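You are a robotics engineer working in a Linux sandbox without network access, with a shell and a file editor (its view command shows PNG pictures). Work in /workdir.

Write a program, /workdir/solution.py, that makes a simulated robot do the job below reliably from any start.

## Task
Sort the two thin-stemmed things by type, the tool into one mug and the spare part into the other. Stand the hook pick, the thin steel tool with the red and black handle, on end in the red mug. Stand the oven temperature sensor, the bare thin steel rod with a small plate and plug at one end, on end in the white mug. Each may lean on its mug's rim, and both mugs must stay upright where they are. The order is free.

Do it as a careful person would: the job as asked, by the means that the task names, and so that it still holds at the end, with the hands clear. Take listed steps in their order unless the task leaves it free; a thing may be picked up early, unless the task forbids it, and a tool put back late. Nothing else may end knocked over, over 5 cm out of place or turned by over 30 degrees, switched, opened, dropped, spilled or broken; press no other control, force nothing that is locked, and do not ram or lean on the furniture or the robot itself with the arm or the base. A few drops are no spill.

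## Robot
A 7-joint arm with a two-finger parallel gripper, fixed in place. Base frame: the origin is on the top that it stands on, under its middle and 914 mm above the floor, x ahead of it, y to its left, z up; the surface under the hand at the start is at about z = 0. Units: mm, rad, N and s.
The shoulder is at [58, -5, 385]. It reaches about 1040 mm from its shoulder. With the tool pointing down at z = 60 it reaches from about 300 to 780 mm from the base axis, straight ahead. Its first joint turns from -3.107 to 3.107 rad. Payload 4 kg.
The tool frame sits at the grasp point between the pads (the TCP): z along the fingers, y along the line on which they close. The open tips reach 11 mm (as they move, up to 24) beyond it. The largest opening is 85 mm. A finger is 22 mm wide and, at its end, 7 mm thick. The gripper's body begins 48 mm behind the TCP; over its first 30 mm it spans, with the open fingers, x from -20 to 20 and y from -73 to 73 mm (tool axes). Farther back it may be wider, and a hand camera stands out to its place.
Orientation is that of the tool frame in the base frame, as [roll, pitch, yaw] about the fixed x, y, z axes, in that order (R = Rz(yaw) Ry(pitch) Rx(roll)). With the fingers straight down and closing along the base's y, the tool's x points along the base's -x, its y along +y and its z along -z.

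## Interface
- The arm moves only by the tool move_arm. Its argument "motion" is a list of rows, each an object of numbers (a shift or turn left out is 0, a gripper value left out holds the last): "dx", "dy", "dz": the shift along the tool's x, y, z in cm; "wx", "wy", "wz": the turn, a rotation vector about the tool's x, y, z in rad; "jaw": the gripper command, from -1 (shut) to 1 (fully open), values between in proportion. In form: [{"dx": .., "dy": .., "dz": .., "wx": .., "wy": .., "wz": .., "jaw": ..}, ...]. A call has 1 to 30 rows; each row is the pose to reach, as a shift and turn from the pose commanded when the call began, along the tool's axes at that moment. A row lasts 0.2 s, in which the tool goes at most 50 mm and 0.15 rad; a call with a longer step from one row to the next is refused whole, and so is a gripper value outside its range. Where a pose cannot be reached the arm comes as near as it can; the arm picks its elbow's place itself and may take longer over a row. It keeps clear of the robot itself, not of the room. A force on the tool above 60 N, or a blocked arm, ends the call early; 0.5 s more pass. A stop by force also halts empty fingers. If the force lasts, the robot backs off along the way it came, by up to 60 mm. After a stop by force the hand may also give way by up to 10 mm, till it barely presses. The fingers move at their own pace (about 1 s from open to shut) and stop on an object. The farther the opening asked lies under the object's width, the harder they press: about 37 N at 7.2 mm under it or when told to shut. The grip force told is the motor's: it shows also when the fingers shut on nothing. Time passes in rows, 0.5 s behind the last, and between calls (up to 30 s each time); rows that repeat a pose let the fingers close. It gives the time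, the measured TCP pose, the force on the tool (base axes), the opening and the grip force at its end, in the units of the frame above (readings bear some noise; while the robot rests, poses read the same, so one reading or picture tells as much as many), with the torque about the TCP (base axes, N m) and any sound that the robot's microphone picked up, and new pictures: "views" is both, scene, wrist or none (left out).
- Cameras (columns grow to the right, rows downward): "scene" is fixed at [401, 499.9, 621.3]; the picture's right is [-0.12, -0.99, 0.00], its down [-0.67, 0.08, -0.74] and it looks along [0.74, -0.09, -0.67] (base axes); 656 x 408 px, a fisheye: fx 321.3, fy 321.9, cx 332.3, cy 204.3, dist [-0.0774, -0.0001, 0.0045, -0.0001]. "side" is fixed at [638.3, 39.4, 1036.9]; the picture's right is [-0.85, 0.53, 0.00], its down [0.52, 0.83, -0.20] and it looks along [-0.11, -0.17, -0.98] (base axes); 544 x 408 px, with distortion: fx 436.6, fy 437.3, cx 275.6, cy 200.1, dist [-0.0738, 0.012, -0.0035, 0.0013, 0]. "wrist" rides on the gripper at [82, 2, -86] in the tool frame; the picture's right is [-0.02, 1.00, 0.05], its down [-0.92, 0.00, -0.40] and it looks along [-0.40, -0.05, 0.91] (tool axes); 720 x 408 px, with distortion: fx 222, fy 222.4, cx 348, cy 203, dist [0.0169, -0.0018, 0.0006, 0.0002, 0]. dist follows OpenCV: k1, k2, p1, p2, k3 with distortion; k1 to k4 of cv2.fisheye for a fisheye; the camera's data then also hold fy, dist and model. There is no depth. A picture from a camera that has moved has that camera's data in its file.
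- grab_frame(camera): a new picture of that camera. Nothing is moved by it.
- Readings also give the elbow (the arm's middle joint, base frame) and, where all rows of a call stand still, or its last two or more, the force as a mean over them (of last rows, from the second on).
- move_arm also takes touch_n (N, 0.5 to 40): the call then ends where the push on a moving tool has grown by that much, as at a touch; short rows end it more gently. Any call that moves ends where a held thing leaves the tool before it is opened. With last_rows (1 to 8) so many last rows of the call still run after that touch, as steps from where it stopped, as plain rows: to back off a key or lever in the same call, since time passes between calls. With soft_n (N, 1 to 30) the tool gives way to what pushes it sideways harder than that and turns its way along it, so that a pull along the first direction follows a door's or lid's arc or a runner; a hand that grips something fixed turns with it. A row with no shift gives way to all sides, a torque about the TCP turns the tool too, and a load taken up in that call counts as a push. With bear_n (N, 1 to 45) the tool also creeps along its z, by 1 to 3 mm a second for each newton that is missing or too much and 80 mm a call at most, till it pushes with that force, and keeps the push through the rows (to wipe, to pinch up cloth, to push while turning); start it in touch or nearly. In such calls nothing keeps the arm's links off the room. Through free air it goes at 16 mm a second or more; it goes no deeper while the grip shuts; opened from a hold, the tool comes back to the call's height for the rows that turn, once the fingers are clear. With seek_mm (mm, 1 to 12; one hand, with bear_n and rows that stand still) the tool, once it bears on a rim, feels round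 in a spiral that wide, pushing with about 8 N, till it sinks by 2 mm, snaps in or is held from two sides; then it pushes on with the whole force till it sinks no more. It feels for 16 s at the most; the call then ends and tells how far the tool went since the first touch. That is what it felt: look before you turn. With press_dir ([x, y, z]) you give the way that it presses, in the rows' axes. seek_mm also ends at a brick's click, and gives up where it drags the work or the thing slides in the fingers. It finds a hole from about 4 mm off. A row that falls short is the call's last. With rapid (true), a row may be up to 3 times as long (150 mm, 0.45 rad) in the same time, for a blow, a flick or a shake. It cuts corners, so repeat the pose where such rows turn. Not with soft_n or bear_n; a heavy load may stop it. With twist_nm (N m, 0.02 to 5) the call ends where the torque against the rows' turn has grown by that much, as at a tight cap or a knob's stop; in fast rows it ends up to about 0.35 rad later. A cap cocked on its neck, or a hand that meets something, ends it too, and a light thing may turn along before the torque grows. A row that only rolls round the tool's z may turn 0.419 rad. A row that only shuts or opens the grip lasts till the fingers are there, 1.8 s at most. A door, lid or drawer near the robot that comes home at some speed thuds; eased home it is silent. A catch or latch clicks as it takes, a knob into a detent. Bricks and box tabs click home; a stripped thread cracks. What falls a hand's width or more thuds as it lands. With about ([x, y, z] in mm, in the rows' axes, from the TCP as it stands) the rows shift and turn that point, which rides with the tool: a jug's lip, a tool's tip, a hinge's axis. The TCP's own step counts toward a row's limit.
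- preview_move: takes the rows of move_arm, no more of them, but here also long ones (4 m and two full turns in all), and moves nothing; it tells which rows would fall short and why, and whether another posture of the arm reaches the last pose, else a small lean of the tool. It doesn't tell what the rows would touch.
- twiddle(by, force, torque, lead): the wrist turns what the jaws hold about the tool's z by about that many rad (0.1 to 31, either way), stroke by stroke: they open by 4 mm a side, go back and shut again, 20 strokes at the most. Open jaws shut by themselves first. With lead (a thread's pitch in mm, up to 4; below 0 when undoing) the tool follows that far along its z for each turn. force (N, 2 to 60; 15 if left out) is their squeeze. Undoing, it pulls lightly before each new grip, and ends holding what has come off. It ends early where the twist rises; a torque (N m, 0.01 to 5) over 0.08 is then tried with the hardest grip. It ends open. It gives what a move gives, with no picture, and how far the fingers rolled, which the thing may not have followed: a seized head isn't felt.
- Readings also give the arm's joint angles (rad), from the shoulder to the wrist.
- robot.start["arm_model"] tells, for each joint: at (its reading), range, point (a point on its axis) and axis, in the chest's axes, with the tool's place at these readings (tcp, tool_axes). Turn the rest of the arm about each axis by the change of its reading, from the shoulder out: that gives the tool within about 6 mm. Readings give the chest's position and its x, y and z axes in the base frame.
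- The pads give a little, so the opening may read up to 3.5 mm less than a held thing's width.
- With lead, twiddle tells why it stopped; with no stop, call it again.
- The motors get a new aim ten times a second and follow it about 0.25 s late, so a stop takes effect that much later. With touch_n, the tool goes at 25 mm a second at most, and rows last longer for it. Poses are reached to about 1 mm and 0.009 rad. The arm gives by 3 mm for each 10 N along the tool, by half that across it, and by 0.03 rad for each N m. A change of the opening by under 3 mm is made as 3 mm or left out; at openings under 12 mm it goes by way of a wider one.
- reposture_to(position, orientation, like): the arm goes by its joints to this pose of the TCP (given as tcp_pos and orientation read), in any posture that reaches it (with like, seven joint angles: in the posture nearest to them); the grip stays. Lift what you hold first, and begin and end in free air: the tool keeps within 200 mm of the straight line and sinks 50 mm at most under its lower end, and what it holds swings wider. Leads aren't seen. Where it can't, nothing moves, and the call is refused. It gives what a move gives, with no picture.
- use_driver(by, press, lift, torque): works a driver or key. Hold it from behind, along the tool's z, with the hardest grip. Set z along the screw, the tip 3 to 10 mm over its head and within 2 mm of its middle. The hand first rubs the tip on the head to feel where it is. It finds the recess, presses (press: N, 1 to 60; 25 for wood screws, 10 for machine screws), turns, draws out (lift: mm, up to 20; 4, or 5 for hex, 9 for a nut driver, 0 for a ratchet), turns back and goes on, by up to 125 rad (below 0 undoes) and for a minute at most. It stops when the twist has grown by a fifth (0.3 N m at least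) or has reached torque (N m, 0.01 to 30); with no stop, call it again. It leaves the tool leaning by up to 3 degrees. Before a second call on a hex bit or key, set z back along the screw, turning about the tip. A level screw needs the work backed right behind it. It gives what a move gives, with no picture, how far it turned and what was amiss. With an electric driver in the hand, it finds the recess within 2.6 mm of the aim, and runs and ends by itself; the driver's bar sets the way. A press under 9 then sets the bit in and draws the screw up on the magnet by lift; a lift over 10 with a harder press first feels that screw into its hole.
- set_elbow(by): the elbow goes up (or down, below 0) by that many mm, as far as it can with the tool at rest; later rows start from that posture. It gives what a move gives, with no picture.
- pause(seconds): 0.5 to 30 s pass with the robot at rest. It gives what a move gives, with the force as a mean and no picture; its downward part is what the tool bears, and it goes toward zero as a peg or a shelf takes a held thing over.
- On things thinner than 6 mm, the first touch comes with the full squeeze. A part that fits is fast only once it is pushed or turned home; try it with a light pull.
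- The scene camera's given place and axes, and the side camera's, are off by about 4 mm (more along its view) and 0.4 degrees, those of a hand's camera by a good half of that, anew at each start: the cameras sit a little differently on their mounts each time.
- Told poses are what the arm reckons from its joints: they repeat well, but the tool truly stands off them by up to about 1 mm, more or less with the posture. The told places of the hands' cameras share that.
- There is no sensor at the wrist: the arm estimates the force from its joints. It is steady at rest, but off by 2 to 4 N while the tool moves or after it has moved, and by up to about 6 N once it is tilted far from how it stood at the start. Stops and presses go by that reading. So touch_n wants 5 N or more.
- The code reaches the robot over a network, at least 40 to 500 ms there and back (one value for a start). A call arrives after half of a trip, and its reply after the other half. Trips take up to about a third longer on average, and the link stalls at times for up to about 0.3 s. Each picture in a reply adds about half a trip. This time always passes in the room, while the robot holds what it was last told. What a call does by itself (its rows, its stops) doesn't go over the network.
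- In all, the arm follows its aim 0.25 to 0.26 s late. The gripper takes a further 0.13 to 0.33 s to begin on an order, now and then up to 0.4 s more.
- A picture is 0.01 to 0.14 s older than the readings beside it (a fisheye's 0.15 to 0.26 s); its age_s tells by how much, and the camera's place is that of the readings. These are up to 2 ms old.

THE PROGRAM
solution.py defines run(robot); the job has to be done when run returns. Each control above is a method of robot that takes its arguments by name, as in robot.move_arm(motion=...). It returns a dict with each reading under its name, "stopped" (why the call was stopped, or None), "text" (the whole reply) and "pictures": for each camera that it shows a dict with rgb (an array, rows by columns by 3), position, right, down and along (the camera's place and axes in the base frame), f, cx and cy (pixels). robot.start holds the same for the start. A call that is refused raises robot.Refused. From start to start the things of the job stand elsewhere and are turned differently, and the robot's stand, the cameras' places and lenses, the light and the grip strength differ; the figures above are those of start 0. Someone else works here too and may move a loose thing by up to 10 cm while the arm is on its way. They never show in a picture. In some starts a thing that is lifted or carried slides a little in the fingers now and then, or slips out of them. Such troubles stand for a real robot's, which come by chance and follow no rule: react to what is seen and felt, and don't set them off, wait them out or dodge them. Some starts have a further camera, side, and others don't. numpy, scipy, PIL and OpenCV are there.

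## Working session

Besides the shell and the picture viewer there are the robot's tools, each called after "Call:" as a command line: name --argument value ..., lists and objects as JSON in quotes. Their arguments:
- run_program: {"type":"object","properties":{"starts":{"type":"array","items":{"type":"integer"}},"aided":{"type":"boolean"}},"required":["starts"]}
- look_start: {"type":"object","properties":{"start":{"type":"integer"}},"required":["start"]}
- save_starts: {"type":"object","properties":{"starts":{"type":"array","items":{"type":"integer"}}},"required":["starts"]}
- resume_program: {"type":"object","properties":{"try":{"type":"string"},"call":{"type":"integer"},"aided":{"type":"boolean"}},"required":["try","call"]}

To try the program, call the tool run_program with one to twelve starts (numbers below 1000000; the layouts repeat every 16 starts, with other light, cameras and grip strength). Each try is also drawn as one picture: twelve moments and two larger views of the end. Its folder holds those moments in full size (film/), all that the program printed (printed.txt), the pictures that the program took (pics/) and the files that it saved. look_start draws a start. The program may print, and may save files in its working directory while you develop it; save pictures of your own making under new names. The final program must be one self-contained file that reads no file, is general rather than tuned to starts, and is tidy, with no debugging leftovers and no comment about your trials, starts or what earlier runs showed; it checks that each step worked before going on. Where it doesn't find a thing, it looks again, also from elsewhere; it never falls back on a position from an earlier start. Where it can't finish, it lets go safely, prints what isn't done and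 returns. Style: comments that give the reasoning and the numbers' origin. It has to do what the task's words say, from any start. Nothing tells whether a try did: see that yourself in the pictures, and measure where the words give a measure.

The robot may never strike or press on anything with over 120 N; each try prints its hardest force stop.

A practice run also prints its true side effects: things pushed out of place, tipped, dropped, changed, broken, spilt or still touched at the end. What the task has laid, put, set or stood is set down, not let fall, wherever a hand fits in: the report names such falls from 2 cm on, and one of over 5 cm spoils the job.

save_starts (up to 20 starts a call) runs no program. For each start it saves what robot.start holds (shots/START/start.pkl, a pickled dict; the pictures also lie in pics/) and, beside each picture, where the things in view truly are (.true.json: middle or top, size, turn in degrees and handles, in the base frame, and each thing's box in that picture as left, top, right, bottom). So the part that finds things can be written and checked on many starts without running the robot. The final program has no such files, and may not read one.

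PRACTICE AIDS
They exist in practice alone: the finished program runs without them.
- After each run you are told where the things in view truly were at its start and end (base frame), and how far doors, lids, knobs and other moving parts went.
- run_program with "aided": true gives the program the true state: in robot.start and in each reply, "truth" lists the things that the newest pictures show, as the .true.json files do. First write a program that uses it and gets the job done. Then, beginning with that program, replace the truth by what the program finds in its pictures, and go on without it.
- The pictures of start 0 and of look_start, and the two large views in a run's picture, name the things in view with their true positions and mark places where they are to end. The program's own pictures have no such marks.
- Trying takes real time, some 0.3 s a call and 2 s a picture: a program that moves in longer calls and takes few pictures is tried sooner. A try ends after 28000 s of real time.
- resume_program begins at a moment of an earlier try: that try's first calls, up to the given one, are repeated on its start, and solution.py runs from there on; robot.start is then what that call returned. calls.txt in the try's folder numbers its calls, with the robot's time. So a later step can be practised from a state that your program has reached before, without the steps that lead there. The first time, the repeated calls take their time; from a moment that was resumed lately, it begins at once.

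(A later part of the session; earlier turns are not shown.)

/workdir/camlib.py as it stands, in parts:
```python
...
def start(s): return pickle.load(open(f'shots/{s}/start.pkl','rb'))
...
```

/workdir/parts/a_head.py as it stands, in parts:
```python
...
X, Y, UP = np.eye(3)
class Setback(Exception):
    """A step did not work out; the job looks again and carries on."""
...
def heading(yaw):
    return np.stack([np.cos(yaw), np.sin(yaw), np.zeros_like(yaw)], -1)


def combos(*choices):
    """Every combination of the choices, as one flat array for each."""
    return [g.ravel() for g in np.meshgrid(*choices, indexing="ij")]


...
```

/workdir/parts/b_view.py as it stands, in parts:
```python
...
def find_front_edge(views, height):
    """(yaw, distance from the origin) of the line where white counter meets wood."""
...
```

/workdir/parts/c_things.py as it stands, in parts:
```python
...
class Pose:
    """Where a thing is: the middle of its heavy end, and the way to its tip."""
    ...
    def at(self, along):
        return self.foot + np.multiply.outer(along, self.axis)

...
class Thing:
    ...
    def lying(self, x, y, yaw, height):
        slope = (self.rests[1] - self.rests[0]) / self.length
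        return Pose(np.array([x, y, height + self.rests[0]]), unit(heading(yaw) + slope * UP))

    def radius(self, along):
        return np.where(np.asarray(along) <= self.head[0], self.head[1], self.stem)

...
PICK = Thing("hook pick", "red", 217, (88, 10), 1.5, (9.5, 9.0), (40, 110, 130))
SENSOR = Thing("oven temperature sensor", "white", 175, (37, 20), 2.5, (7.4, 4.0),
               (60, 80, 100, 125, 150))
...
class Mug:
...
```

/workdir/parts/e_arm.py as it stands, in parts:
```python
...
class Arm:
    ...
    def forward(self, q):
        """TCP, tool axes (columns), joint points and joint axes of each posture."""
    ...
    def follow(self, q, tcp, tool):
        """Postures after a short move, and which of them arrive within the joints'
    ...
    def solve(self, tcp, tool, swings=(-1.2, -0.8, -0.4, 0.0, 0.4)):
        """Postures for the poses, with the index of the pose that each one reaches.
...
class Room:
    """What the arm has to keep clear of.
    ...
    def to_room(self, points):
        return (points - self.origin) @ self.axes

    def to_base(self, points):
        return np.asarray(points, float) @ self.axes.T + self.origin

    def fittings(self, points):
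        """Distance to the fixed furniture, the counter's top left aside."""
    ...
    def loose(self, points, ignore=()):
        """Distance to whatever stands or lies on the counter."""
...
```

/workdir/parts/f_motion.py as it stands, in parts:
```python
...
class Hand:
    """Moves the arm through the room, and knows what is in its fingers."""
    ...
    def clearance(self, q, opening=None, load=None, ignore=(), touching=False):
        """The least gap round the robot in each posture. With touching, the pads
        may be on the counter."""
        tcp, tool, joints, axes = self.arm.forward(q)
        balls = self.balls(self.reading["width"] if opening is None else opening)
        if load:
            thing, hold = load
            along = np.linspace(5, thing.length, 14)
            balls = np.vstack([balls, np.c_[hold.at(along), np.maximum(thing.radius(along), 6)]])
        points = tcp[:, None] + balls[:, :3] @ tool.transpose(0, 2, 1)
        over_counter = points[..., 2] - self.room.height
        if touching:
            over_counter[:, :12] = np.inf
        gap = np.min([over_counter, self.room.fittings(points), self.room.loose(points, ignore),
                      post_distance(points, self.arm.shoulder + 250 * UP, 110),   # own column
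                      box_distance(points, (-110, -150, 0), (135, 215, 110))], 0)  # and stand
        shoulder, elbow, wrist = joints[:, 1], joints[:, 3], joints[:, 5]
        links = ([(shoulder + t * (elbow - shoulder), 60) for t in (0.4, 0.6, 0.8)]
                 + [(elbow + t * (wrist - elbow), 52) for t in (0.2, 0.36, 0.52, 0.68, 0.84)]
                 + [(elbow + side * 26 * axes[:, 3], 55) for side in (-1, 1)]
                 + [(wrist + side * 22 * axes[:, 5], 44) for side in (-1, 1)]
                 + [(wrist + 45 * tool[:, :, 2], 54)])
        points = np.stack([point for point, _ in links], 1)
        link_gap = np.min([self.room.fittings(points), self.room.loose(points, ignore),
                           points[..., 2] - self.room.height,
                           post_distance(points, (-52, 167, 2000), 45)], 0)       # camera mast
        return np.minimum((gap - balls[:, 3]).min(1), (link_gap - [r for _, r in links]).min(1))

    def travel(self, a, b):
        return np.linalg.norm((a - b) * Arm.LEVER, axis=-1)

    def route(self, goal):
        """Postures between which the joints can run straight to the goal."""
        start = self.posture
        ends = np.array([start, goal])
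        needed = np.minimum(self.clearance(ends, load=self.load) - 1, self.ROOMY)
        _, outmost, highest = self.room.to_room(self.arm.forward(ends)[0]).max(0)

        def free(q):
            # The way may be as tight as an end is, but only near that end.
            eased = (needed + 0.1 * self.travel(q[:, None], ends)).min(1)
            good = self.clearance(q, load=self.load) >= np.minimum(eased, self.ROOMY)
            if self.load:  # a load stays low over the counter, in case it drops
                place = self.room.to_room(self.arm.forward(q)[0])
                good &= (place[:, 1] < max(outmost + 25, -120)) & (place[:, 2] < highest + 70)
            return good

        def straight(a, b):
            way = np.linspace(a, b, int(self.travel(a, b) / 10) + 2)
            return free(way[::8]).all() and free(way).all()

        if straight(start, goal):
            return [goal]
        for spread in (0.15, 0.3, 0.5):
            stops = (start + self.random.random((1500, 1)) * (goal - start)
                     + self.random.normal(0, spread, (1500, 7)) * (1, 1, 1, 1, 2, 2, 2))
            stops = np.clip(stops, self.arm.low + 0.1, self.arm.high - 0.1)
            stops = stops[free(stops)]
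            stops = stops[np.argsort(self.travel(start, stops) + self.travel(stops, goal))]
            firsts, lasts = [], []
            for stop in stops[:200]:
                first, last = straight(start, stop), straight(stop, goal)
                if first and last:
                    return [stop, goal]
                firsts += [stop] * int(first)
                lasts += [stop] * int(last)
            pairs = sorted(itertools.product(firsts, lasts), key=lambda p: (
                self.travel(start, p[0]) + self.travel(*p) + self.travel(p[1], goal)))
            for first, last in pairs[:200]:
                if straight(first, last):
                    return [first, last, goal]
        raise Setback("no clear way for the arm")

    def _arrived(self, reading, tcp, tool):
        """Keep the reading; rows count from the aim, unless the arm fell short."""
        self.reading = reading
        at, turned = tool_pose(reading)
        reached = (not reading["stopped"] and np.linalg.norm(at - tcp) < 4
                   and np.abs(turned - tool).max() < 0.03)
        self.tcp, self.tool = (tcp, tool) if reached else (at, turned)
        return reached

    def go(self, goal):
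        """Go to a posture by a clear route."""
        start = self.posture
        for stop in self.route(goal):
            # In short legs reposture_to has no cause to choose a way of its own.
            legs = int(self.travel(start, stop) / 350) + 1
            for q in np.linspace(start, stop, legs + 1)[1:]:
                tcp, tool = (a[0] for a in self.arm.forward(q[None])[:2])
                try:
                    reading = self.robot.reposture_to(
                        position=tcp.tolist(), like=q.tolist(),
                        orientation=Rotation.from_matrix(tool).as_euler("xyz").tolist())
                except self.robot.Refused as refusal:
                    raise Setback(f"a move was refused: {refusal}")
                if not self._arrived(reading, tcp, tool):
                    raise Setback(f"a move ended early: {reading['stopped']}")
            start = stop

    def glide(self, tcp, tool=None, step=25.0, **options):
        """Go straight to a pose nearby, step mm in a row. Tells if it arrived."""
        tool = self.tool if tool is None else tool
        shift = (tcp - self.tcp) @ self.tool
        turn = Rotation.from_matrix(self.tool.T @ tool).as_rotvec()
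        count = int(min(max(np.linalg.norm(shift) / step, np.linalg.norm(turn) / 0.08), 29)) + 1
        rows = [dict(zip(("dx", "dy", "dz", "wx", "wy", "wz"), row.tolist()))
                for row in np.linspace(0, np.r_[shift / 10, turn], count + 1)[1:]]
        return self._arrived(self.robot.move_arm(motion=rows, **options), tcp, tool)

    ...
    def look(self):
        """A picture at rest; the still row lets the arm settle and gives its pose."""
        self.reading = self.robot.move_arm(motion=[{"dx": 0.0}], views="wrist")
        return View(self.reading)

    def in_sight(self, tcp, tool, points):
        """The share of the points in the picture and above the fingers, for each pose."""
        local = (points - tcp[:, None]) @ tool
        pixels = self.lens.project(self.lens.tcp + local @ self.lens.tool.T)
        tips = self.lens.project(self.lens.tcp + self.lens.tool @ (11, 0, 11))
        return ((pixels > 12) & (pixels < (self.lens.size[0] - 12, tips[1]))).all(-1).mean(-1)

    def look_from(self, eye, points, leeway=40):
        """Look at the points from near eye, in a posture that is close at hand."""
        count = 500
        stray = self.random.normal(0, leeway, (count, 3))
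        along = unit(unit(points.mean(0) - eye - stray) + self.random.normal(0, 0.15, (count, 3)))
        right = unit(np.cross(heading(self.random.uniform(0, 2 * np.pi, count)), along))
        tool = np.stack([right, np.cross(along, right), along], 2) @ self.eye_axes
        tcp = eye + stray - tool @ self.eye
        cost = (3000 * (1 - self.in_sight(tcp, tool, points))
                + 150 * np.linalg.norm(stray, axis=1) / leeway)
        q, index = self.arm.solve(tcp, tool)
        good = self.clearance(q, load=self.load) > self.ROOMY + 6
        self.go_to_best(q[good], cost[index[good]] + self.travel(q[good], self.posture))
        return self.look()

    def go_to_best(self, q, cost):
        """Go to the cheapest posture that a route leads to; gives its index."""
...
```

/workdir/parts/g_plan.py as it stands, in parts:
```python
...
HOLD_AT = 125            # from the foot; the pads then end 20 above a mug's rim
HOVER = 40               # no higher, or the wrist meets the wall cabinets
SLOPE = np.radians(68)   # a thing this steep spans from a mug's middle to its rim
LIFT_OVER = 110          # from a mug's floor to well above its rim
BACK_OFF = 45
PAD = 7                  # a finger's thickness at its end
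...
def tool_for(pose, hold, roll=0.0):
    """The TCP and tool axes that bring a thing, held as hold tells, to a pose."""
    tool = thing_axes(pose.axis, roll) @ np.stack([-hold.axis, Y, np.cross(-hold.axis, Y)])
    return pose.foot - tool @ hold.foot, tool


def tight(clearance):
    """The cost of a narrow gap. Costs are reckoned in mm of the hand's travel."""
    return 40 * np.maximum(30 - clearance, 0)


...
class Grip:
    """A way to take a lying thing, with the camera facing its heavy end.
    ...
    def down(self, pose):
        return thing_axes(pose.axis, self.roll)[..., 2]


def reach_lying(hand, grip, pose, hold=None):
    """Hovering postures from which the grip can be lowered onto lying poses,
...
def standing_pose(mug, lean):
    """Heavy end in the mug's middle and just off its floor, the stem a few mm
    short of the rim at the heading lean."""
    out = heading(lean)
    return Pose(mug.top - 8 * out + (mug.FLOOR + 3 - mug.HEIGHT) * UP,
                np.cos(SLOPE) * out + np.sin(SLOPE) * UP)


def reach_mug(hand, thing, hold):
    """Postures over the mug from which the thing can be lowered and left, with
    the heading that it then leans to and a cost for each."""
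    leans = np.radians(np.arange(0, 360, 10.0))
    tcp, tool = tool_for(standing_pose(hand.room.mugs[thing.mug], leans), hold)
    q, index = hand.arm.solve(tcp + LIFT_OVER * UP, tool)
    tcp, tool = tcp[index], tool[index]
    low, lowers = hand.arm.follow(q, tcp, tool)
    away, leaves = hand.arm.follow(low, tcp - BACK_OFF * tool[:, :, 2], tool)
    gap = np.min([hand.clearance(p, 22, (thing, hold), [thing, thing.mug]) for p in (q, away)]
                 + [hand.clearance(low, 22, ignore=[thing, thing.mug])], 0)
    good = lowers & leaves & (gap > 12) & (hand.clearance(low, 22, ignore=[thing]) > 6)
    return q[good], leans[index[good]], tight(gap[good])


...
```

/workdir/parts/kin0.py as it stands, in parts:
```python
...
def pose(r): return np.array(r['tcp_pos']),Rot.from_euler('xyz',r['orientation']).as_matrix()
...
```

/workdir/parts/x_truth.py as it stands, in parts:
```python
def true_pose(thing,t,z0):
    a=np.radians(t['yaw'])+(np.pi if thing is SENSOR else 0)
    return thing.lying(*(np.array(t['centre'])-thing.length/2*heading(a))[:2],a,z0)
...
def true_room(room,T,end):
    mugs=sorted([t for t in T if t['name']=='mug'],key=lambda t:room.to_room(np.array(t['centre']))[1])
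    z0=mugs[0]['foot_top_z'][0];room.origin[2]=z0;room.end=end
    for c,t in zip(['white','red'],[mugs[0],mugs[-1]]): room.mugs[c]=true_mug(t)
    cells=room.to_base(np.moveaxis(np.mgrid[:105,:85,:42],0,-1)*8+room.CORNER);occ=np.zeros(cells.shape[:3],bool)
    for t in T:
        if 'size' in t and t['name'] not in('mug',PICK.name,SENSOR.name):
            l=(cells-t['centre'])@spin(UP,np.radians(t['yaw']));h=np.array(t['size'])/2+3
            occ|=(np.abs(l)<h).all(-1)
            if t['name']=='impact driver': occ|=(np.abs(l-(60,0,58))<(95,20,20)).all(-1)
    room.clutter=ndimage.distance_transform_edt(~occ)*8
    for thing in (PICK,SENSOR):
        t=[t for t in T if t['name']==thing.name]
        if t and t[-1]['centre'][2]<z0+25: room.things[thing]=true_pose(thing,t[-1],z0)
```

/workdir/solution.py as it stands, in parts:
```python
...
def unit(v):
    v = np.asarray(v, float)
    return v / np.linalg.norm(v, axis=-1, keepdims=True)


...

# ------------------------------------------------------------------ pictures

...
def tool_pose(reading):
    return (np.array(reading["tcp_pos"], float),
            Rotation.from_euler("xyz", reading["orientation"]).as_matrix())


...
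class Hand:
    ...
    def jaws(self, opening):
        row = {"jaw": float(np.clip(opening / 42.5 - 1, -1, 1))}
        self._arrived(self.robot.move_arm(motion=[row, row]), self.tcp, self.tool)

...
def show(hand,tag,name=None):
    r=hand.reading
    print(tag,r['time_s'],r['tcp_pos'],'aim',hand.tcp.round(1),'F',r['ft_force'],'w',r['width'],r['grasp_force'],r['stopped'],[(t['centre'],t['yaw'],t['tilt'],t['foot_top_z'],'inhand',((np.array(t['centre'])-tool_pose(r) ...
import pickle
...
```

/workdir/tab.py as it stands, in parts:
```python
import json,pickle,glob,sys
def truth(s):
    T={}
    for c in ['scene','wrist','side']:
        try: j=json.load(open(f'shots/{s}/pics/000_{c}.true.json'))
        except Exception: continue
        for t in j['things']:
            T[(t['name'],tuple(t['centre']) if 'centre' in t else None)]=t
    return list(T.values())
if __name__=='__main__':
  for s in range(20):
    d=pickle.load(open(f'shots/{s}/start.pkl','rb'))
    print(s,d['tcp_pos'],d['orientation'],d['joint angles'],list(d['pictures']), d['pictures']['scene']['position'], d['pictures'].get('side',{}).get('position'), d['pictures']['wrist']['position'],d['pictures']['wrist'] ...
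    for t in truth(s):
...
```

```bash
cd /workdir; python3 - <<'E'
import re
s=open('parts/f_motion.py').read()
a=s.index("    def route(self, goal):");b=s.index("    def _arrived(")
s=s[:a]+'''    def route(self, goal):
        """Postures between which the joints can run straight to the goal, or None."""
        ends = np.array([self.posture, goal])
        at_ends = self.clearance(ends, load=self.load) - 1
        _, outmost, highest = self.room.to_room(self.arm.forward(ends)[0]).max(0)

        def advance(a, b):
            """The last clear posture on the way from a to b."""
            way = np.linspace(a, b, int(self.travel(a, b) / 10) + 2)
            # The way may be as tight as an end is, but only near that end.
            needed = (at_ends + 0.1 * self.travel(way[:, None], ends)).min(1)
            good = self.clearance(way, load=self.load) >= np.minimum(needed, self.ROOMY)
            if self.load:  # a load stays low over the counter, in case it drops
                place = self.room.to_room(self.arm.forward(way)[0])
                good &= (place[:, 1] < max(outmost + 25, -120)) & (place[:, 2] < highest + 90)
            return b if good.all() else way[max(good.argmin() - 2, 0)]

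        def clear(a, b):
            return advance(a, b) is b

        path = list(ends) if clear(*ends) else self._grow_trees(ends, advance)
        if path is None:
            return None
        for _ in range(3):  # cut the corners, then drop the stops that are not needed
            for _ in range(25 * (len(path) > 2)):
                i, j = sorted(self.random.choice(len(path) - 1, 2, replace=False))
                a, b = (path[k] + self.random.random() * (path[k + 1] - path[k]) for k in (i, j))
                if clear(a, b):
                    path[i + 1:j + 1] = [a, b]
            for i in range(len(path) - 2, 0, -1):
                if clear(path[i - 1], path[i + 1]):
                    del path[i]
        return path

    def _grow_trees(self, ends, advance):
        """Grow a random tree from each end until the two meet (RRT-Connect)."""
        slack = np.array([0.5, 0.5, 0.7, 0.6, 1.0, 1.0, 1.0])
        low = np.maximum(ends.min(0) - slack, self.arm.low + 0.1)
        high = np.minimum(ends.max(0) + slack, self.arm.high - 0.1)
        trees = [[[end]] for end in ends]  # each a list of paths from its end

        def grow(tree, target, limit):
            distances = self.travel(np.array([path[-1] for path in tree]), target)
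            path = tree[distances.argmin()]
            part = min(1, limit / max(distances.min(), 1))
            reached = advance(path[-1], path[-1] + part * (target - path[-1]))
            if self.travel(reached, path[-1]) > 15:
                tree.append(path + [reached])
            return path + [reached]

        for turn in range(2500):
            own = grow(trees[turn % 2], self.random.uniform(low, high), 200)
            other = grow(trees[1 - turn % 2], own[-1], 600)
            if np.allclose(own[-1], other[-1]):
                path = own + other[-2::-1]
                return path[::-1] if turn % 2 else path
        return None

'''+s[b:]
a=s.index("    def go(self, goal):");b=s.index("    def glide(")
s=s[:a]+'''    def go(self, postures, costs):
        """Go to the cheapest posture that a clear route leads to; gives its index."""
        costs = np.array(costs, float)
        for _ in range(4):
            if not np.isfinite(costs).any():
                break
            best = costs.argmin()
            path = self.route(postures[best])
            if path:
                for a, b in zip(path, path[1:]):
                    # In short legs reposture_to has no cause to choose a way of its own.
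                    for q in np.linspace(a, b, int(self.travel(a, b) / 350) + 2)[1:]:
                        self._take_posture(q)
                return best
            costs[self.travel(postures, postures[best]) < 400] = np.inf
        raise Setback("there is no clear way for the arm")

    def _take_posture(self, q):
        tcp, tool = (a[0] for a in self.arm.forward(q[None])[:2])
        try:
            reading = self.robot.reposture_to(
                position=tcp.tolist(), like=q.tolist(),
                orientation=Rotation.from_matrix(tool).as_euler("xyz").tolist())
        except self.robot.Refused as refusal:
            raise Setback(f"a move was refused: {refusal}")
        if not self._arrived(reading, tcp, tool):
            raise Setback(f"a move ended early: {reading['stopped']}")

'''+s[b:]
a=s.index("        self.go_to_best(q[good]")
s=s[:a]+'''        q = q[good]
        cost = cost[index[good]] + self.travel(q, self.posture)
        self.go(q, cost if then is None else cost + 2 * self.travel(q, then))
        return self.look()


'''
s=s.replace('''def look_from(self, eye, points, leeway=40):
        """Look at the points from near eye, in a posture that is close at hand."""''','''def look_from(self, eye, points, leeway=40, then=None):
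        """Look at the points from near eye, in a posture that is close at hand
        and, where one is given, close to the posture that comes then."""''')
open('parts/f_motion.py','w').write(s)

s=open('parts/g_plan.py').read()
a=s.index("def reach_mug(")
s=s[:a]+'''def way_out(lean):
    """From a standing pose to one 18 above the rim. It slants a little with the
    stem, which keeps the fingers from under anything that hangs over the mug."""
    return 12 * heading(lean) + (Mug.HEIGHT - Mug.FLOOR + 15) * UP


def reach_mug(hand, thing, hold):
    """Postures over the mug from which the thing can be lowered and left, with
    its (lean, roll about its stem) and a cost for each."""
    lean, roll = combos(np.radians(np.arange(0, 360, 15)), np.radians(np.arange(-120, 121, 30)))
    tcp, tool = tool_for(standing_pose(hand.room.mugs[thing.mug], lean), hold, roll)
    q, index = hand.arm.solve(tcp + way_out(lean), tool)
    gap = hand.clearance(q, 6, (thing, hold), [thing, thing.mug])
    q, index, gap = (a[gap > 10] for a in (q, index, gap))
    tcp, tool, lean, roll = (a[index] for a in (tcp, tool, lean, roll))
    low, good = hand.arm.follow(q, tcp, tool)
    for part in (0.25, 0.5, 0.75, 1):
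        gap = np.minimum(gap, hand.clearance(q + part * (low - q), 6, (thing, hold),
                                             [thing, thing.mug]))
    away, leaves = hand.arm.follow(low, tcp - BACK_OFF * tool[:, :, 2], tool)
    for part in (0, 0.5, 1):
        gap = np.minimum(gap, hand.clearance(low + part * (away - low), LET_GO, ignore=[thing]))
    good &= leaves & (gap > 8)
    return q[good], np.c_[lean, roll][good], (tight(gap) + 200 * np.abs(roll))[good]


def standing_grips(hand, thing):
    """For each pitch that lets the camera watch the heavy end and the hand reach
    the mug, a function that gives the cost from a posture on to the mug."""
    found = {}
    for pitch in np.radians([0, 8, 15, 22, 30, 38]):
        hold = Grip(thing, HOLD_AT, pitch, 0.0).hold
        if hand.in_sight(np.zeros((1, 3)), np.eye(3), hold.at([thing.head[0] - 18]))[0]:
            over, _, cost = reach_mug(hand, thing, hold)
            if len(over):
                cost = cost + 1000 * abs(pitch - np.radians(22))
                found[pitch] = lambda q, over=over, cost=cost: (
                    hand.travel(q[:, None], over) + cost).min(1)
    return found


def plan_grips(hand, thing, pose, to_mug):
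    """(grips, hovering postures, costs) for taking the thing straight to its mug
    or, if to_mug is None, just for shifting it, where a slighter bite will do."""
    rolls = np.radians(np.arange(-28, 29, 4))
    if to_mug is None:
        choices = itertools.product(thing.handholds, np.radians([-30, -15, 0, 15, 30]), rolls)
    else:
        choices = itertools.product([HOLD_AT], to_mug, rolls)
    grips, postures, costs = [], [], []
    for grip in (Grip(thing, *choice) for choice in choices):
        if grip.bite > (1.0 if to_mug is None else 3.3):
            q, _, cost = reach_lying(hand, grip, pose)
            onward = 1000 * abs(grip.pitch) if to_mug is None else to_mug[grip.pitch](q)
            cost = (cost + onward + 0.3 * hand.travel(q, hand.posture)
                    + 8000 / min(grip.bite, 6) + 1000 * abs(grip.roll))
            grips += [grip] * len(q)
            postures += list(q)
            costs += list(cost)
    return grips, np.array(postures), costs


def plan_lay_down(hand, grip, hold, to_mug):
    """(lying poses, hovering postures, costs) on free counter, the cheap ones
    being those from which a grip leads straight to the mug."""
    room, thing, count = hand.room, grip.thing, 1500
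    middles = room.to_base(hand.random.uniform((300, -520, 0), (room.end, -120, 0), (count, 3)))
    yaws = hand.random.uniform(0, 2 * np.pi, count)
    feet = middles - thing.length / 2 * heading(yaws)
    poses = [thing.lying(*foot[:2], yaw, room.height) for foot, yaw in zip(feet, yaws)]
    points = np.array([pose.at(np.linspace(0, thing.length, 12)) for pose in poses])
    space = np.min([room.loose(points, [thing]), room.fittings(points),
                    -room.to_room(points)[..., 1] - 60], 0).min(1)
    free = np.argsort(-space)[:200]
    poses = [poses[i] for i in free]
    spots = Pose(np.array([p.foot for p in poses]), np.array([p.axis for p in poses]))
    q, index, cost = reach_lying(hand, grip, spots, hold)
    onward = np.full(len(q), 20000.0)
    for pitch in to_mug:
        again, spot, narrow = reach_lying(hand, Grip(thing, HOLD_AT, pitch, 0.0), spots)
        then = 0.3 * hand.travel(q[:, None], again) + 2 * narrow + to_mug[pitch](again)
        onward = np.minimum(onward, then.min(1, where=index[:, None] == spot, initial=np.inf))
    cost = cost + onward + 3 * tight(space[free[index]] / 2) + hand.travel(q, hand.posture)
    return [poses[i] for i in index], q, cost


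'''
s=s.replace("LIFT_OVER = 110          # from a mug's floor to well above its rim\n","LET_GO = 22              # opening that frees a stem\n")
open('parts/g_plan.py','w').write(s)
s=open('parts/x_truth.py').read()
s=s.replace("occ|=(np.abs(l-(60,0,58))<(95,20,20)).all(-1)","occ|=(np.abs(l-(60,0,58))<(90,9,9)).all(-1)|(np.abs(l-(60,0,58))<(30,16,16)).all(-1)")
open('parts/x_truth.py','w').write(s)
E
cat > t_plan.py <<'E'
import os,pickle,time,types,sys
exec(''.join(open(f'parts/{p}.py').read() for p in 'a_head b_view c_things e_arm f_motion g_plan x_truth'.split()))
from tab import truth
from camlib import start
np.set_printoptions(precision=2,suppress=True,linewidth=200)
for s in range(int(sys.argv[1]),16,2):
    s2=s if s!=6 else 38
    hand=Hand(types.SimpleNamespace(start=start(s2)));room=hand.room=Room(*find_front_edge([hand.lens],0))
    true_room(room,truth(s),950)
    for thing in (SENSOR,PICK):
        out=f'{s} {thing.name[:4]} ';t=time.time();way=[0,0]
        def take(q):
            way[0]+=1;way[1]+=hand.travel(q,hand.posture);hand.reading=dict(hand.reading,**{'joint angles':q,'width':22})
        hand._take_posture=take
        def go(q,c):
            global out
            way[:]=0,0;k=hand.go(q,c);out+=f' ->{way[0]}:{way[1]:.0f}';return k
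        try:
          to_mug=standing_grips(hand,thing);out+=str(np.degrees(list(to_mug)).round().astype(int))
          for k in range(3):
            grips,q,c=plan_grips(hand,thing,room.things[thing],to_mug);direct=bool(grips)
            if not direct: grips,q,c=plan_grips(hand,thing,room.things[thing],None)
            grip=grips[go(q,c)];out+=f' [{grip.along} p{np.degrees(grip.pitch):.0f} r{np.degrees(grip.roll):.0f} b{grip.bite:.1f}]'
            hand.load=(thing,grip.hold);del room.things[thing];hand.reading['width']=5
            if direct:
                q,l,c=reach_mug(hand,thing,grip.hold);b=go(q,c+hand.travel(q,hand.posture));out+=f' mug {np.degrees(l[b,0]-room.yaw)%360:.0f},{np.degrees(l[b,1]):.0f} n{len(l)} c{c[b]:.0f}';hand.load=None;room.things[thing]=standing_pose(room.mugs[thing.mug],l[b,0])
                hand.reading=start(s2);break
            poses,q,c=plan_lay_down(hand,grip,grip.hold,to_mug);pose=poses[go(q,c)];out+=f' lay {room.to_room(pose.at(100))[:2].round()} {np.degrees(pose.yaw-room.yaw):.0f}';hand.load=None;room.things[thing]=pose
        except Setback as e: out+=' SETBACK '+str(e);hand.load=None
        print(out,f'{time.time()-t:.1f}s',flush=True)
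E
export OMP_NUM_THREADS=1 OPENBLAS_NUM_THREADS=1; (python3 t_plan.py 0 & python3 t_plan.py 1; wait) 2>&1 | sort -n
```

```text
0 hook [] ->3:825 [40 p0 r0 b9.4] ->1:43 lay [ 637. -348.] -90 ->1:0 [40 p0 r0 b9.4] ->1:34 lay [ 635. -336.] -98 ->1:0 [40 p0 r0 b9.4] ->1:53 lay [ 607. -336.] -113 5.9s
0 oven [] ->7:1618 [60 p15 r16 b3.2] ->1:94 lay [ 843. -376.] 85 ->1:0 [60 p15 r16 b3.2] ->1:119 lay [ 818. -368.] 64 ->2:353 [60 p0 r12 b3.9] ->1:180 lay [ 813. -322.] 56 6.9s
1 hook [] ->7:1137 [40 p0 r0 b9.4] ->1:323 lay [ 516. -337.] -126 ->1:0 [40 p0 r0 b9.4] ->1:68 lay [ 543. -324.] -105 ->1:0 [40 p0 r0 b9.4] ->1:116 lay [ 586. -355.] -88 6.8s
1 oven [] ->6:1496 [60 p0 r-4 b5.4] ->3:799 lay [ 791. -284.] -3 ->1:72 [60 p0 r0 b6.2] ->1:135 lay [ 781. -280.] 38 ->1:0 [60 p0 r0 b6.2] ->6:1252 lay [ 334. -290.] -76 7.5s
2 hook [] ->2:258 [40 p0 r0 b9.4] ->1:268 lay [ 700. -386.] -82 ->1:225 [40 p-15 r0 b9.4] ->1:95 lay [ 739. -408.] -63 ->1:0 [40 p-15 r0 b9.4] ->1:82 lay [ 727. -370.] -67 6.1s
2 oven [] ->9:1524 [100 p-30 r0 b5.5] ->1:342 lay [ 803. -382.] -58 ->2:371 [60 p-15 r0 b6.2] ->2:415 lay [ 545. -429.] -127 ->1:160 [60 p-30 r0 b6.2] ->1:177 lay [ 595. -464.] -101 7.4s
3 hook [] ->2:432 [40 p0 r0 b9.4] ->1:101 lay [ 633. -339.] -121 ->1:0 [40 p0 r0 b9.4] ->1:78 lay [ 618. -321.] -145 ->1:0 [40 p0 r0 b9.4] ->1:192 lay [ 678. -342.] -83 5.9s
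3 oven [] ->7:1364 [60 p-30 r-8 b4.7] ->1:93 lay [ 797. -435.] -89 ->2:364 [60 p-15 r-8 b4.7] ->1:56 lay [ 836. -389.] -77 ->1:0 [60 p-15 r-8 b4.7] ->1:91 lay [ 809. -378.] -90 6.4s
4 hook [] ->3:812 [40 p0 r0 b9.4] ->1:78 lay [ 544. -312.] -109 ->1:0 [40 p0 r0 b9.4] ->1:83 lay [ 532. -326.] -94 ->1:0 [40 p0 r0 b9.4] ->1:22 lay [ 518. -337.] -99 5.7s
4 oven [] ->6:1605 [100 p15 r0 b5.5] ->1:62 lay [ 723. -340.] 93 ->1:87 [60 p15 r0 b6.2] ->1:106 lay [ 765. -276.] 124 ->1:0 [60 p15 r0 b6.2] ->1:50 lay [ 771. -249.] 133 6.7s
5 hook [] ->5:1053 [40 p0 r0 b9.4] ->1:49 lay [ 642. -355.] -80 ->1:0 [40 p0 r0 b9.4] ->1:45 lay [ 669. -335.] -66 ->1:0 [40 p0 r0 b9.4] ->1:17 lay [ 668. -345.] -68 6.0s
5 oven [] ->9:1589 [60 p0 r12 b3.9] ->1:126 lay [ 823. -295.] 68 ->1:194 [60 p0 r8 b4.7] ->2:387 lay [ 765. -237.] 86 ->1:298 [60 p0 r0 b6.2] ->1:216 lay [ 808. -180.] 33 7.0s
6 hook [] ->3:441 [40 p0 r0 b9.4] ->1:80 lay [ 572. -351.] -100 ->1:0 [40 p0 r0 b9.4] ->1:107 lay [ 523. -327.] -124 ->1:0 [40 p0 r0 b9.4] ->1:103 lay [ 553. -350.] -122 6.6s
6 oven [] ->7:1315 [60 p-15 r0 b6.2] ->1:282 lay [ 736. -404.] -92 ->1:263 [60 p-15 r0 b6.2] ->1:16 lay [ 729. -416.] -92 ->1:0 [60 p-15 r0 b6.2] ->1:72 lay [ 743. -389.] -85 6.9s
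7 hook [] ->6:1028 [40 p0 r0 b9.4] ->1:64 lay [ 530. -309.] -102 ->1:0 [40 p0 r0 b9.4] ->1:41 lay [ 540. -311.] -89 ->1:0 [40 p0 r0 b9.4] ->1:134 lay [ 560. -350.] -96 6.0s
7 oven [] ->5:1279 [60 p-15 r0 b6.2] ->1:55 lay [ 774. -316.] -13 ->1:0 [60 p-15 r0 b6.2] ->1:44 lay [ 755. -346.] -24 ->1:0 [60 p-15 r0 b6.2] ->1:36 lay [ 753. -330.] -21 6.1s
8 hook [] ->1:338 [110 p-15 r0 b9.2] ->1:50 lay [ 635. -326.] -84 ->1:0 [110 p-15 r0 b9.2] ->1:27 lay [ 617. -339.] -90 ->1:0 [110 p-15 r0 b9.2] ->1:34 lay [ 604. -335.] -92 6.2s
8 oven [] ->7:1595 [60 p-30 r0 b6.2] ->1:123 lay [ 795. -435.] -65 ->1:0 [60 p-30 r0 b6.2] ->1:63 lay [ 811. -417.] -58 ->1:0 [60 p-30 r0 b6.2] ->1:99 lay [ 834. -361.] -59 6.2s
9 hook [] ->3:462 [40 p0 r0 b9.4] ->1:69 lay [ 638. -320.] -86 ->1:0 [40 p0 r0 b9.4] ->1:98 lay [ 596. -315.] -96 ->1:0 [40 p0 r0 b9.4] ->1:23 lay [ 592. -307.] -96 5.8s
9 oven [] ->7:1175 [60 p-15 r0 b6.2] ->1:98 lay [ 761. -345.] -72 ->1:0 [60 p-15 r0 b6.2] ->1:64 lay [ 801. -312.] -58 ->1:0 [60 p-15 r0 b6.2] ->1:43 lay [ 782. -348.] -63 6.5s
10 hook [] ->6:816 [40 p0 r0 b9.4] ->1:31 lay [ 648. -323.] -77 ->1:0 [40 p0 r0 b9.4] ->1:94 lay [ 618. -326.] -73 ->1:0 [40 p0 r0 b9.4] ->1:77 lay [ 609. -352.] -90 6.4s
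10 oven [] ->7:1469 [60 p-30 r-4 b5.4] ->1:145 lay [ 809. -353.] -83 ->1:181 [60 p-15 r-4 b5.4] ->1:44 lay [ 825. -339.] -74 ->1:0 [60 p-15 r-4 b5.4] ->1:93 lay [ 822. -358.] -67 6.3s
11 hook [] ->2:504 [40 p0 r0 b9.4] ->1:323 lay [ 563. -332.] -114 ->1:0 [40 p0 r0 b9.4] ->1:74 lay [ 595. -334.] -90 ->1:0 [40 p0 r0 b9.4] ->1:47 lay [ 623. -328.] -78 6.2s
11 oven [] ->7:1416 [60 p-15 r-12 b3.9] ->1:75 lay [ 805. -403.] -93 ->1:181 [60 p-15 r-8 b4.7] ->1:64 lay [ 772. -419.] -108 ->1:0 [60 p-15 r-8 b4.7] ->5:538 lay [ 817. -392.] -66 6.3s
12 hook [] ->3:728 [40 p0 r4 b8.1] ->1:245 lay [ 721. -329.] -71 ->2:298 [40 p0 r0 b9.4] ->1:82 lay [ 742. -340.] -63 ->1:0 [40 p0 r0 b9.4] ->1:31 lay [ 747. -333.] -55 6.1s
12 oven [] ->6:1429 [60 p-30 r-8 b4.7] ->2:302 lay [ 541. -503.] -149 ->1:236 [60 p-30 r0 b6.2] ->1:100 lay [ 528. -455.] -164 ->1:0 [60 p-30 r0 b6.2] ->1:36 lay [ 548. -464.] -156 7.6s
13 hook [] ->2:546 [40 p0 r0 b9.4] ->1:43 lay [ 611. -333.] -80 ->1:299 [40 p0 r0 b9.4] ->1:128 lay [ 547. -331.] -121 ->1:0 [40 p0 r0 b9.4] ->1:61 lay [ 578. -336.] -113 6.1s
13 oven [] ->7:1515 [60 p0 r-16 b3.2] ->1:151 lay [ 832. -313.] -116 ->1:182 [60 p15 r-12 b3.9] ->1:296 lay [ 784. -328.] -136 ->1:303 [60 p30 r0 b6.2] ->2:423 lay [ 785. -317.] -180 6.3s
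14 hook [] ->5:1177 [40 p0 r0 b9.4] ->1:184 lay [ 569. -291.] -120 ->1:0 [40 p0 r0 b9.4] ->1:62 lay [ 550. -282.] -141 ->1:0 [40 p0 r0 b9.4] ->1:16 lay [ 557. -275.] -137 6.2s
14 oven [] ->7:1633 [60 p15 r12 b3.9] ->1:151 lay [ 741. -423.] 46 ->1:0 [60 p15 r12 b3.9] ->1:23 lay [ 753. -404.] 48 ->1:0 [60 p15 r12 b3.9] ->1:57 lay [ 722. -433.] 33 6.2s
15 hook [] ->3:1038 [40 p0 r0 b9.4] ->1:299 lay [ 493. -353.] -118 ->1:74 [40 p0 r-4 b8.1] ->1:47 lay [ 514. -364.] -111 ->1:73 [40 p0 r-8 b6.8] ->1:86 lay [ 494. -362.] -134 5.7s
15 oven [] ->6:1459 [60 p15 r0 b6.2] ->1:252 lay [ 733. -344.] 68 ->1:30 [80 p15 r0 b5.8] ->1:211 lay [ 775. -337.] 111 ->1:97 [60 p15 r0 b6.2] ->1:46 lay [ 793. -309.] 122 6.6s
```

```bash
cd /workdir; python3 - <<'E'
s=open('parts/f_motion.py').read()
s=s.replace('''        if load:
            thing, hold = load
            along = np.linspace(5, thing.length, 14)
            balls = np.vstack([balls, np.c_[hold.at(along), np.maximum(thing.radius(along), 6)]])
''','''        low_balls = 12
        if load:
            thing, hold = load
            along = np.linspace(8, thing.length, 16)
            balls = np.vstack([np.c_[hold.at(along), np.maximum(thing.radius(along), 6)], balls])
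            low_balls += len(along)
''').replace("over_counter[:, :12]","over_counter[:, :low_balls]").replace('''With touching, the pads
        may be''','''With touching, the pads
        and the load may be''')
open('parts/f_motion.py','w').write(s)
s=open('parts/g_plan.py').read()
s=s.replace('''                                             [thing, thing.mug]))
    away''','''                                             [thing, thing.mug], touching=True))
    away''')
open('parts/g_plan.py','w').write(s)
E
export OMP_NUM_THREADS=1 OPENBLAS_NUM_THREADS=1; (python3 t_plan.py 0 & python3 t_plan.py 1; wait) 2>&1 | sort -n | cut -c1-190
```

```text
0 hook [ 0  8 15 22 30 38] ->9:1833 [125 p0 r12 b7.2] ->8:1627 mug 166,-90 n68 c806 9.8s
0 oven [ 0  8 15 22 30 38] ->7:1618 [60 p15 r16 b3.2] ->5:511 lay [ 810. -330.] 131 ->1:282 [125 p22 r0 b5.0] ->4:583 mug 181,0 n111 c215 5.1s
1 hook [ 0  8 15 22 30 38] ->8:1452 [125 p0 r16 b6.6] ->7:1175 mug 242,0 n220 c409 3.9s
1 oven [15 22 30 38] ->6:1496 [60 p0 r-4 b5.4] ->7:1085 lay [ 370. -332.] 161 ->2:366 [125 p15 r0 b5.0] ->6:1143 mug 257,-30 n37 c482 5.1s
2 hook [ 0  8 15 22 30 38] ->8:1721 [125 p0 r8 b7.8] ->6:1098 mug 250,0 n269 c424 3.2s
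2 oven [ 0  8 15 22 30 38] ->9:1524 [100 p-30 r0 b5.5] ->7:1471 lay [ 324. -200.] -133 ->2:567 [125 p0 r0 b5.0] ->6:809 mug 295,0 n132 c388 6.9s
3 hook [ 0  8 15 22 30 38] ->8:1415 [125 p0 r0 b9.2] ->9:1364 mug 179,-90 n58 c803 3.7s
3 oven [15 22 30 38] ->7:1364 [60 p-30 r-8 b4.7] ->1:93 lay [ 797. -435.] -89 ->2:364 [60 p-15 r-8 b4.7] ->7:1170 lay [ 313. -205.] 69 ->3:760 [125 p22 r0 b5.0] ->8:500 mug 299,0 n273 c215 7
4 hook [ 0  8 15 22 30 38] ->8:1617 [125 p8 r20 b6.0] ->8:971 mug 193,30 n32 c533 3.7s
4 oven [15 22 30 38] ->5:1278 [125 p22 r0 b5.0] ->4:875 mug 223,0 n143 c215 1.6s
5 hook [ 0  8 15 22 30 38] ->6:1384 [125 p0 r12 b7.2] ->6:1457 mug 174,-90 n39 c806 6.9s
5 oven [ 8 15 22 30 38] ->9:1589 [60 p0 r12 b3.9] ->1:160 lay [ 814. -252.] 116 ->1:305 [125 p15 r0 b5.0] ->3:663 mug 219,0 n190 c271 4.5s
6 hook [ 0  8 15 22 30 38] ->7:1745 [125 p0 r16 b6.6] ->8:1543 mug 229,0 n195 c505 4.3s
6 oven [15 22 30 38] ->7:1315 [60 p-15 r0 b6.2] ->8:1703 lay [ 424. -342.] -30 ->4:1069 [125 p38 r0 b5.0] ->8:1175 mug 169,0 n207 c326 8.0s
7 hook [ 0  8 15 22 30 38] ->6:953 [125 p0 r16 b6.6] ->8:1378 mug 200,-60 n62 c700 3.5s
7 oven [30 38] ->5:1279 [60 p-15 r0 b6.2] ->1:55 lay [ 774. -316.] -13 ->1:0 [60 p-15 r0 b6.2] ->1:44 lay [ 755. -346.] -24 ->1:0 [60 p-15 r0 b6.2] ->1:36 lay [ 753. -330.] -21 6.5s
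8 hook [ 0  8 15 22 30 38] ->7:1988 [125 p0 r12 b7.2] ->9:1650 mug 255,0 n255 c416 3.7s
8 oven [ 8 15 22 30 38] ->7:1595 [60 p-30 r0 b6.2] ->4:687 lay [ 456. -233.] 149 ->6:1119 [125 p22 r0 b5.0] ->6:664 mug 270,0 n158 c279 4.8s
9 hook [ 0  8 15 22 30 38] ->9:2069 [125 p0 r12 b7.2] ->8:2130 mug 230,-90 n6 c1085 4.4s
9 oven [22 30 38] ->7:1175 [60 p-15 r0 b6.2] ->7:1625 lay [ 400. -254.] 16 ->2:625 [125 p22 r0 b5.0] ->5:670 mug 290,0 n207 c215 5.5s
10 hook [ 0  8 15 22 30 38] ->9:1820 [125 p0 r16 b6.6] ->7:1576 mug 264,0 n169 c409 4.2s
10 oven [38] ->7:1469 [60 p-30 r-4 b5.4] ->3:667 lay [ 503. -414.] 170 ->9:1554 [125 p38 r0 b5.0] ->6:1183 mug 204,0 n279 c157 5.8s
11 hook [ 0  8 15 22 30 38] ->2:164 [125 p0 r12 b7.2] ->6:1294 mug 234,0 n231 c416 3.9s
11 oven [30 38] ->7:1416 [60 p-15 r-12 b3.9] ->1:75 lay [ 805. -403.] -93 ->1:181 [60 p-15 r-8 b4.7] ->1:64 lay [ 772. -419.] -108 ->1:0 [60 p-15 r-8 b4.7] ->3:558 lay [ 817. -392.] -66 7.2s
12 hook [ 0  8 15 22 30 38] ->5:1536 [125 p0 r8 b7.8] ->7:1318 mug 267,0 n220 c424 2.8s
12 oven [ 0  8 15 22 30 38] ->6:1429 [60 p-30 r-8 b4.7] ->4:504 lay [ 432. -417.] 153 ->9:1901 [125 p30 r0 b5.0] ->6:1055 mug 282,0 n156 c152 6.4s
13 hook [ 0  8 15 22 30 38] ->7:1497 [125 p0 r12 b7.2] ->6:1060 mug 206,-30 n182 c580 3.5s
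13 oven [22 30 38] ->7:1515 [60 p0 r-16 b3.2] ->1:228 lay [ 818. -295.] -134 ->3:385 [125 p30 r0 b5.0] ->8:1200 mug 206,0 n174 c203 4.6s
14 hook [ 0  8 15 22 30 38] ->7:1674 [125 p0 r16 b6.6] ->6:1280 mug 204,-30 n157 c578 4.5s
14 oven [15 22 30 38] ->7:1633 [60 p15 r12 b3.9] ->5:666 lay [ 779. -228.] 140 ->1:284 [125 p22 r0 b5.0] ->3:751 mug 234,0 n89 c215 4.0s
15 hook [ 0  8 15 22 30 38] ->7:1580 [125 p8 r20 b6.0] ->6:933 mug 195,30 n38 c605 5.4s
15 oven [ 8 15 22 30 38] ->5:1400 [125 p15 r0 b5.0] ->4:1016 mug 210,0 n52 c271 1.7s
```

```bash
cd /workdir; df -h . | tail -1; python3 - <<'E'
s=open('parts/g_plan.py').read()
a=s.index("def plan_lay_down(")
s=s[:a]+'''def plan_lay_down(hand, grip, hold, to_mug):
    """(lying poses, hovering postures, costs) on free counter. The cheap ones are
    those from which a grip leads straight to the mug, or else those near them."""
    room, thing, count = hand.room, grip.thing, 4000
    middles = room.to_base(hand.random.uniform((300, -520, 0), (room.end, -120, 0), (count, 3)))
    yaws = hand.random.uniform(0, 2 * np.pi, count)
    feet = middles - thing.length / 2 * heading(yaws)
    poses = [thing.lying(*foot[:2], yaw, room.height) for foot, yaw in zip(feet, yaws)]
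    points = np.array([pose.at(np.linspace(0, thing.length, 12)) for pose in poses])
    space = np.min([room.loose(points, [thing]), room.fittings(points),
                    -room.to_room(points)[..., 1] - 60], 0).min(1)
    free = np.argsort(-np.minimum(space, 40), kind="stable")[:500]
    poses, points, space = [poses[i] for i in free], points[free], space[free]
    spots = Pose(points[:, 0], unit(points[:, -1] - points[:, 0]))
    q, index, cost = reach_lying(hand, grip, spots, hold)
    onward = np.full(len(q), 20000.0)
    for pitch, way_to_mug in to_mug.items():
        again, spot, narrow = reach_lying(hand, Grip(thing, HOLD_AT, pitch, 0.0), spots)
        apart = np.linalg.norm(points[index, None, ::11] - points[spot, ::11], axis=-1).sum(-1)
        then = np.where(apart > 0, 4000 + 20 * apart, 0.3 * hand.travel(q[:, None], again))
        onward = np.minimum(onward, (then + 2 * narrow + way_to_mug(again)).min(1, initial=np.inf))
    crowded = 40 * np.maximum(70 - space, 0) + 1000 * np.maximum(35 - space, 0)
    return ([poses[i] for i in index], q,
            cost + onward + crowded[index] + hand.travel(q, hand.posture))


'''
s=s.replace("hold.at([thing.head[0] - 18])","hold.at([thing.head[0] * 0.8])")
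open('parts/g_plan.py','w').write(s)
E
cat > parts/x_aided2.py <<'E'
import pickle,time
LOG=[];DBG=open('debug.txt','w')
def dbg(*a): print(*a,file=DBG,flush=True)
class Job:
    def __init__(s,robot):
        s.hand=hand=Hand(robot);views=[hand.lens];s.T={}
        look=hand.look;s.tag='start';s.thing=None
        def look2():
            v=look();r=dict(hand.reading);r['pictures']={'wrist':{k:x for k,x in r['pictures']['wrist'].items() if k!='rgb'}}
            LOG.append((s.tag,s.thing and s.thing.name,r,hand.load and (hand.load[1].foot,hand.load[1].axis)));pickle.dump(LOG,open('log.pkl','wb'))
            for t in r['truth']:
                if 'size' not in t: continue
                key=t['name']
                if key in('mug','range knob','knob bezel'):
                    old=[k for k in s.T if k[0]==key];d=[np.linalg.norm(np.subtract(s.T[k]['centre'],t['centre'])) for k in old]
                    key=(key,len(old)) if len(old)<2 and min(d,default=99)>30 else old[int(np.argmin(d))]
                if key in s.T and np.linalg.norm(np.subtract(s.T[key]['centre'],t['centre']))>3 and not(s.thing and key==s.thing.name and s.touched): dbg('  MOVED',s.tag,r['time_s'],key,s.T[key]['centre'],s.T[key]['yaw'],t['centre'],t['yaw'])
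                s.T[key]=t
            s.show(s.tag);return v
        hand.look=look2;s.touched=False
        tp=hand._take_posture
        def tp2(q):
            tp(q);e=np.abs(hand.posture-q).max()
            if e>.08: dbg('  posture off',e.round(2),np.linalg.norm(hand.arm.forward(q[None])[2][0,3]-hand.reading['elbow']).round())
        hand._take_posture=tp2
        while not (edge:=find_front_edge(views,0)):
            hand.glide(hand.tcp-80*unit(hand.tcp*(1,1,0))+15*UP);views.append(hand.look())
        s.room=hand.room=Room(*edge)
    def show(s,tag):
        r=s.hand.reading;p,R=tool_pose(r)
        dbg(tag,r['time_s'],r['tcp_pos'],'F',r['ft_force'],'w',r['width'],r['grasp_force'],(r['stopped'] or '')[:70],[(t['centre'],t['yaw'],t['tilt'],t['foot_top_z'],((np.array(t['centre'])-p)@R).round(1).tolist()) for t in r.get('truth',[]) if s.thing and t['name']==s.thing.name],[l for l in r['text'].split('\n') if 'sound' in l or 'heard' in l])
    def survey(s):
        hand,room=s.hand,s.room;s.tag='survey';views=[]
        for eye,(u0,u1) in [((400,-120,470),(250,650)),((560,130,480),(300,900)),((700,-170,440),(550,950))]:
            pts=room.to_base(np.c_[tuple(combos(np.linspace(u0,u1,5),np.linspace(-560,0,5),[0]))])
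            views.append(hand.look_from(room.to_base(eye),pts))
        room.place(*find_front_edge(views,room.height),room.height)
        true_room(room,list(s.T.values()),950)
    def touch(s,down,far):
        s.hand.glide(s.hand.tcp+far*down,step=1,touch_n=6);s.show('touch')
    def sort(s,thing):
        hand,room=s.hand,s.room;s.thing=thing;s.touched=False
        pose=room.things[thing];s.tag='close'
        around=pose.at(np.linspace(0,thing.length,5));around=np.vstack([around+o for o in(40*X,-40*X,40*Y,-40*Y)])
        hand.look_from(pose.at(80)+room.axes@(-40,70,250),around,30)
        pose=room.things[thing]=true_pose(thing,s.T[thing.name],room.height)
        to_mug=standing_grips(hand,thing)
        grips,q,c=plan_grips(hand,thing,pose,to_mug);direct=bool(grips)
        if not direct: grips,q,c=plan_grips(hand,thing,pose,None)
        hand.jaws(40)
        grip=grips[hand.go(q,c)];dbg(f'GRIP {thing.name} {grip.along} p{np.degrees(grip.pitch):.0f} r{np.degrees(grip.roll):.0f} b{grip.bite:.1f}',direct)
        s.tag='hover';hand.look();new=true_pose(thing,s.T[thing.name],room.height)
        if np.linalg.norm(new.foot-pose.foot)>8: raise Setback('moved')
        tcp,tool=tool_for(pose,grip.hold,grip.roll);down=grip.down(pose)
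        hand.jaws(grip.opening);hand.glide(tcp-12*down,tool,step=5,touch_n=10);s.tag='near';hand.look();s.touched=True
        s.touch(down,22)
        if abs(grip.roll)>.1 and grip.bite<5: hand.jaws(grip.width+5);s.touch(down,8)
        hand.jaws(0);p,R=tool_pose(hand.reading);hold=Pose((pose.foot-p)@R*(1,0,1),unit(pose.axis@R*(1,0,1)))
        hand.load=(thing,hold);del room.things[thing];dbg('hold',hold.foot.round(1),grip.hold.foot.round(1))
        s.tag='shut';hand.look()
        def held(tag):
            s.tag=tag;hand.look();chk()
        def chk():
            p,R=tool_pose(hand.reading)
            if np.linalg.norm(p+R@hold.at(thing.length/2)-s.T[thing.name]['centre'])>25: raise Setback('lost')
        hand.glide(hand.tcp-HOVER*down,step=10);s.show('lifted');held('lift')
        if not direct:
            poses,q,c=plan_lay_down(hand,grip,hold,to_mug);pose=poses[hand.go(q,c)];held('overlay')
            tcp,tool=tool_for(pose,hold,grip.roll);down=grip.down(pose)
            hand.glide(tcp-8*down,tool,step=5,touch_n=10);s.touch(down,14);hand.jaws(grip.opening);hand.load=None
            hand.glide(hand.tcp-HOVER*down);s.tag='laid';hand.look();room.things[thing]=true_pose(thing,s.T[thing.name],room.height);hand.jaws(60);return False
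        mug=room.mugs[thing.mug];q,l,c=reach_mug(hand,thing,hold);best=q[(c+hand.travel(q,hand.posture)).argmin()]
        p,R=(a[0] for a in hand.arm.forward(best[None])[:2]);s.tag='mug'
        hand.look_from(p+R@hand.eye+60*UP,mug.top+48*heading(np.arange(12)*np.pi/6),40,then=best);chk()
        old=mug.top;true_room(room,list(s.T.values()),950);mug=room.mugs[thing.mug]
        q,l,c=reach_mug(hand,thing,hold);lean,roll=l[hand.go(q,c+hand.travel(q,hand.posture))];dbg('STAND',np.degrees([lean-room.yaw,roll]).round())
        held('over');pose=standing_pose(mug,lean);tcp,tool=tool_for(pose,hold,roll)
        hand.glide(tcp+8*UP,tool,step=5,touch_n=8);s.show('lowered');s.touch(-UP,16);s.tag='in';hand.look()
        hand.jaws(LET_GO);hand.load=None;hand.glide(hand.tcp-BACK_OFF*hand.tool[:,2],step=8);room.things[thing]=pose
        s.tag='back';hand.look();s.tag='check'
        for off in [(-90,90,380),(60,160,380)]:
            hand.look_from(mug.top-95*UP+room.axes@off,mug.top+np.c_[tuple(combos([-70,70],[-70,70],[0,90]))])
        return True
def run(robot):
    np.set_printoptions(precision=2,suppress=True,linewidth=200)
    job=Job(robot);job.survey();hand=job.hand
    for thing in (SENSOR,PICK):
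        for k in range(6):
            try:
                if thing not in job.room.things or job.sort(thing): break
            except Setback as e:
                dbg('SETBACK',e);job.show('setback');job.tag='setback';hand.look()
                if hand.load: hand.jaws(30);hand.load=None
                job.survey()
E
cat parts/{a_head,b_view,c_things,e_arm,f_motion,g_plan,x_truth,x_aided2}.py > solution.py
```

```text
/dev/vda        252G  1.7G   80G   3% /
```

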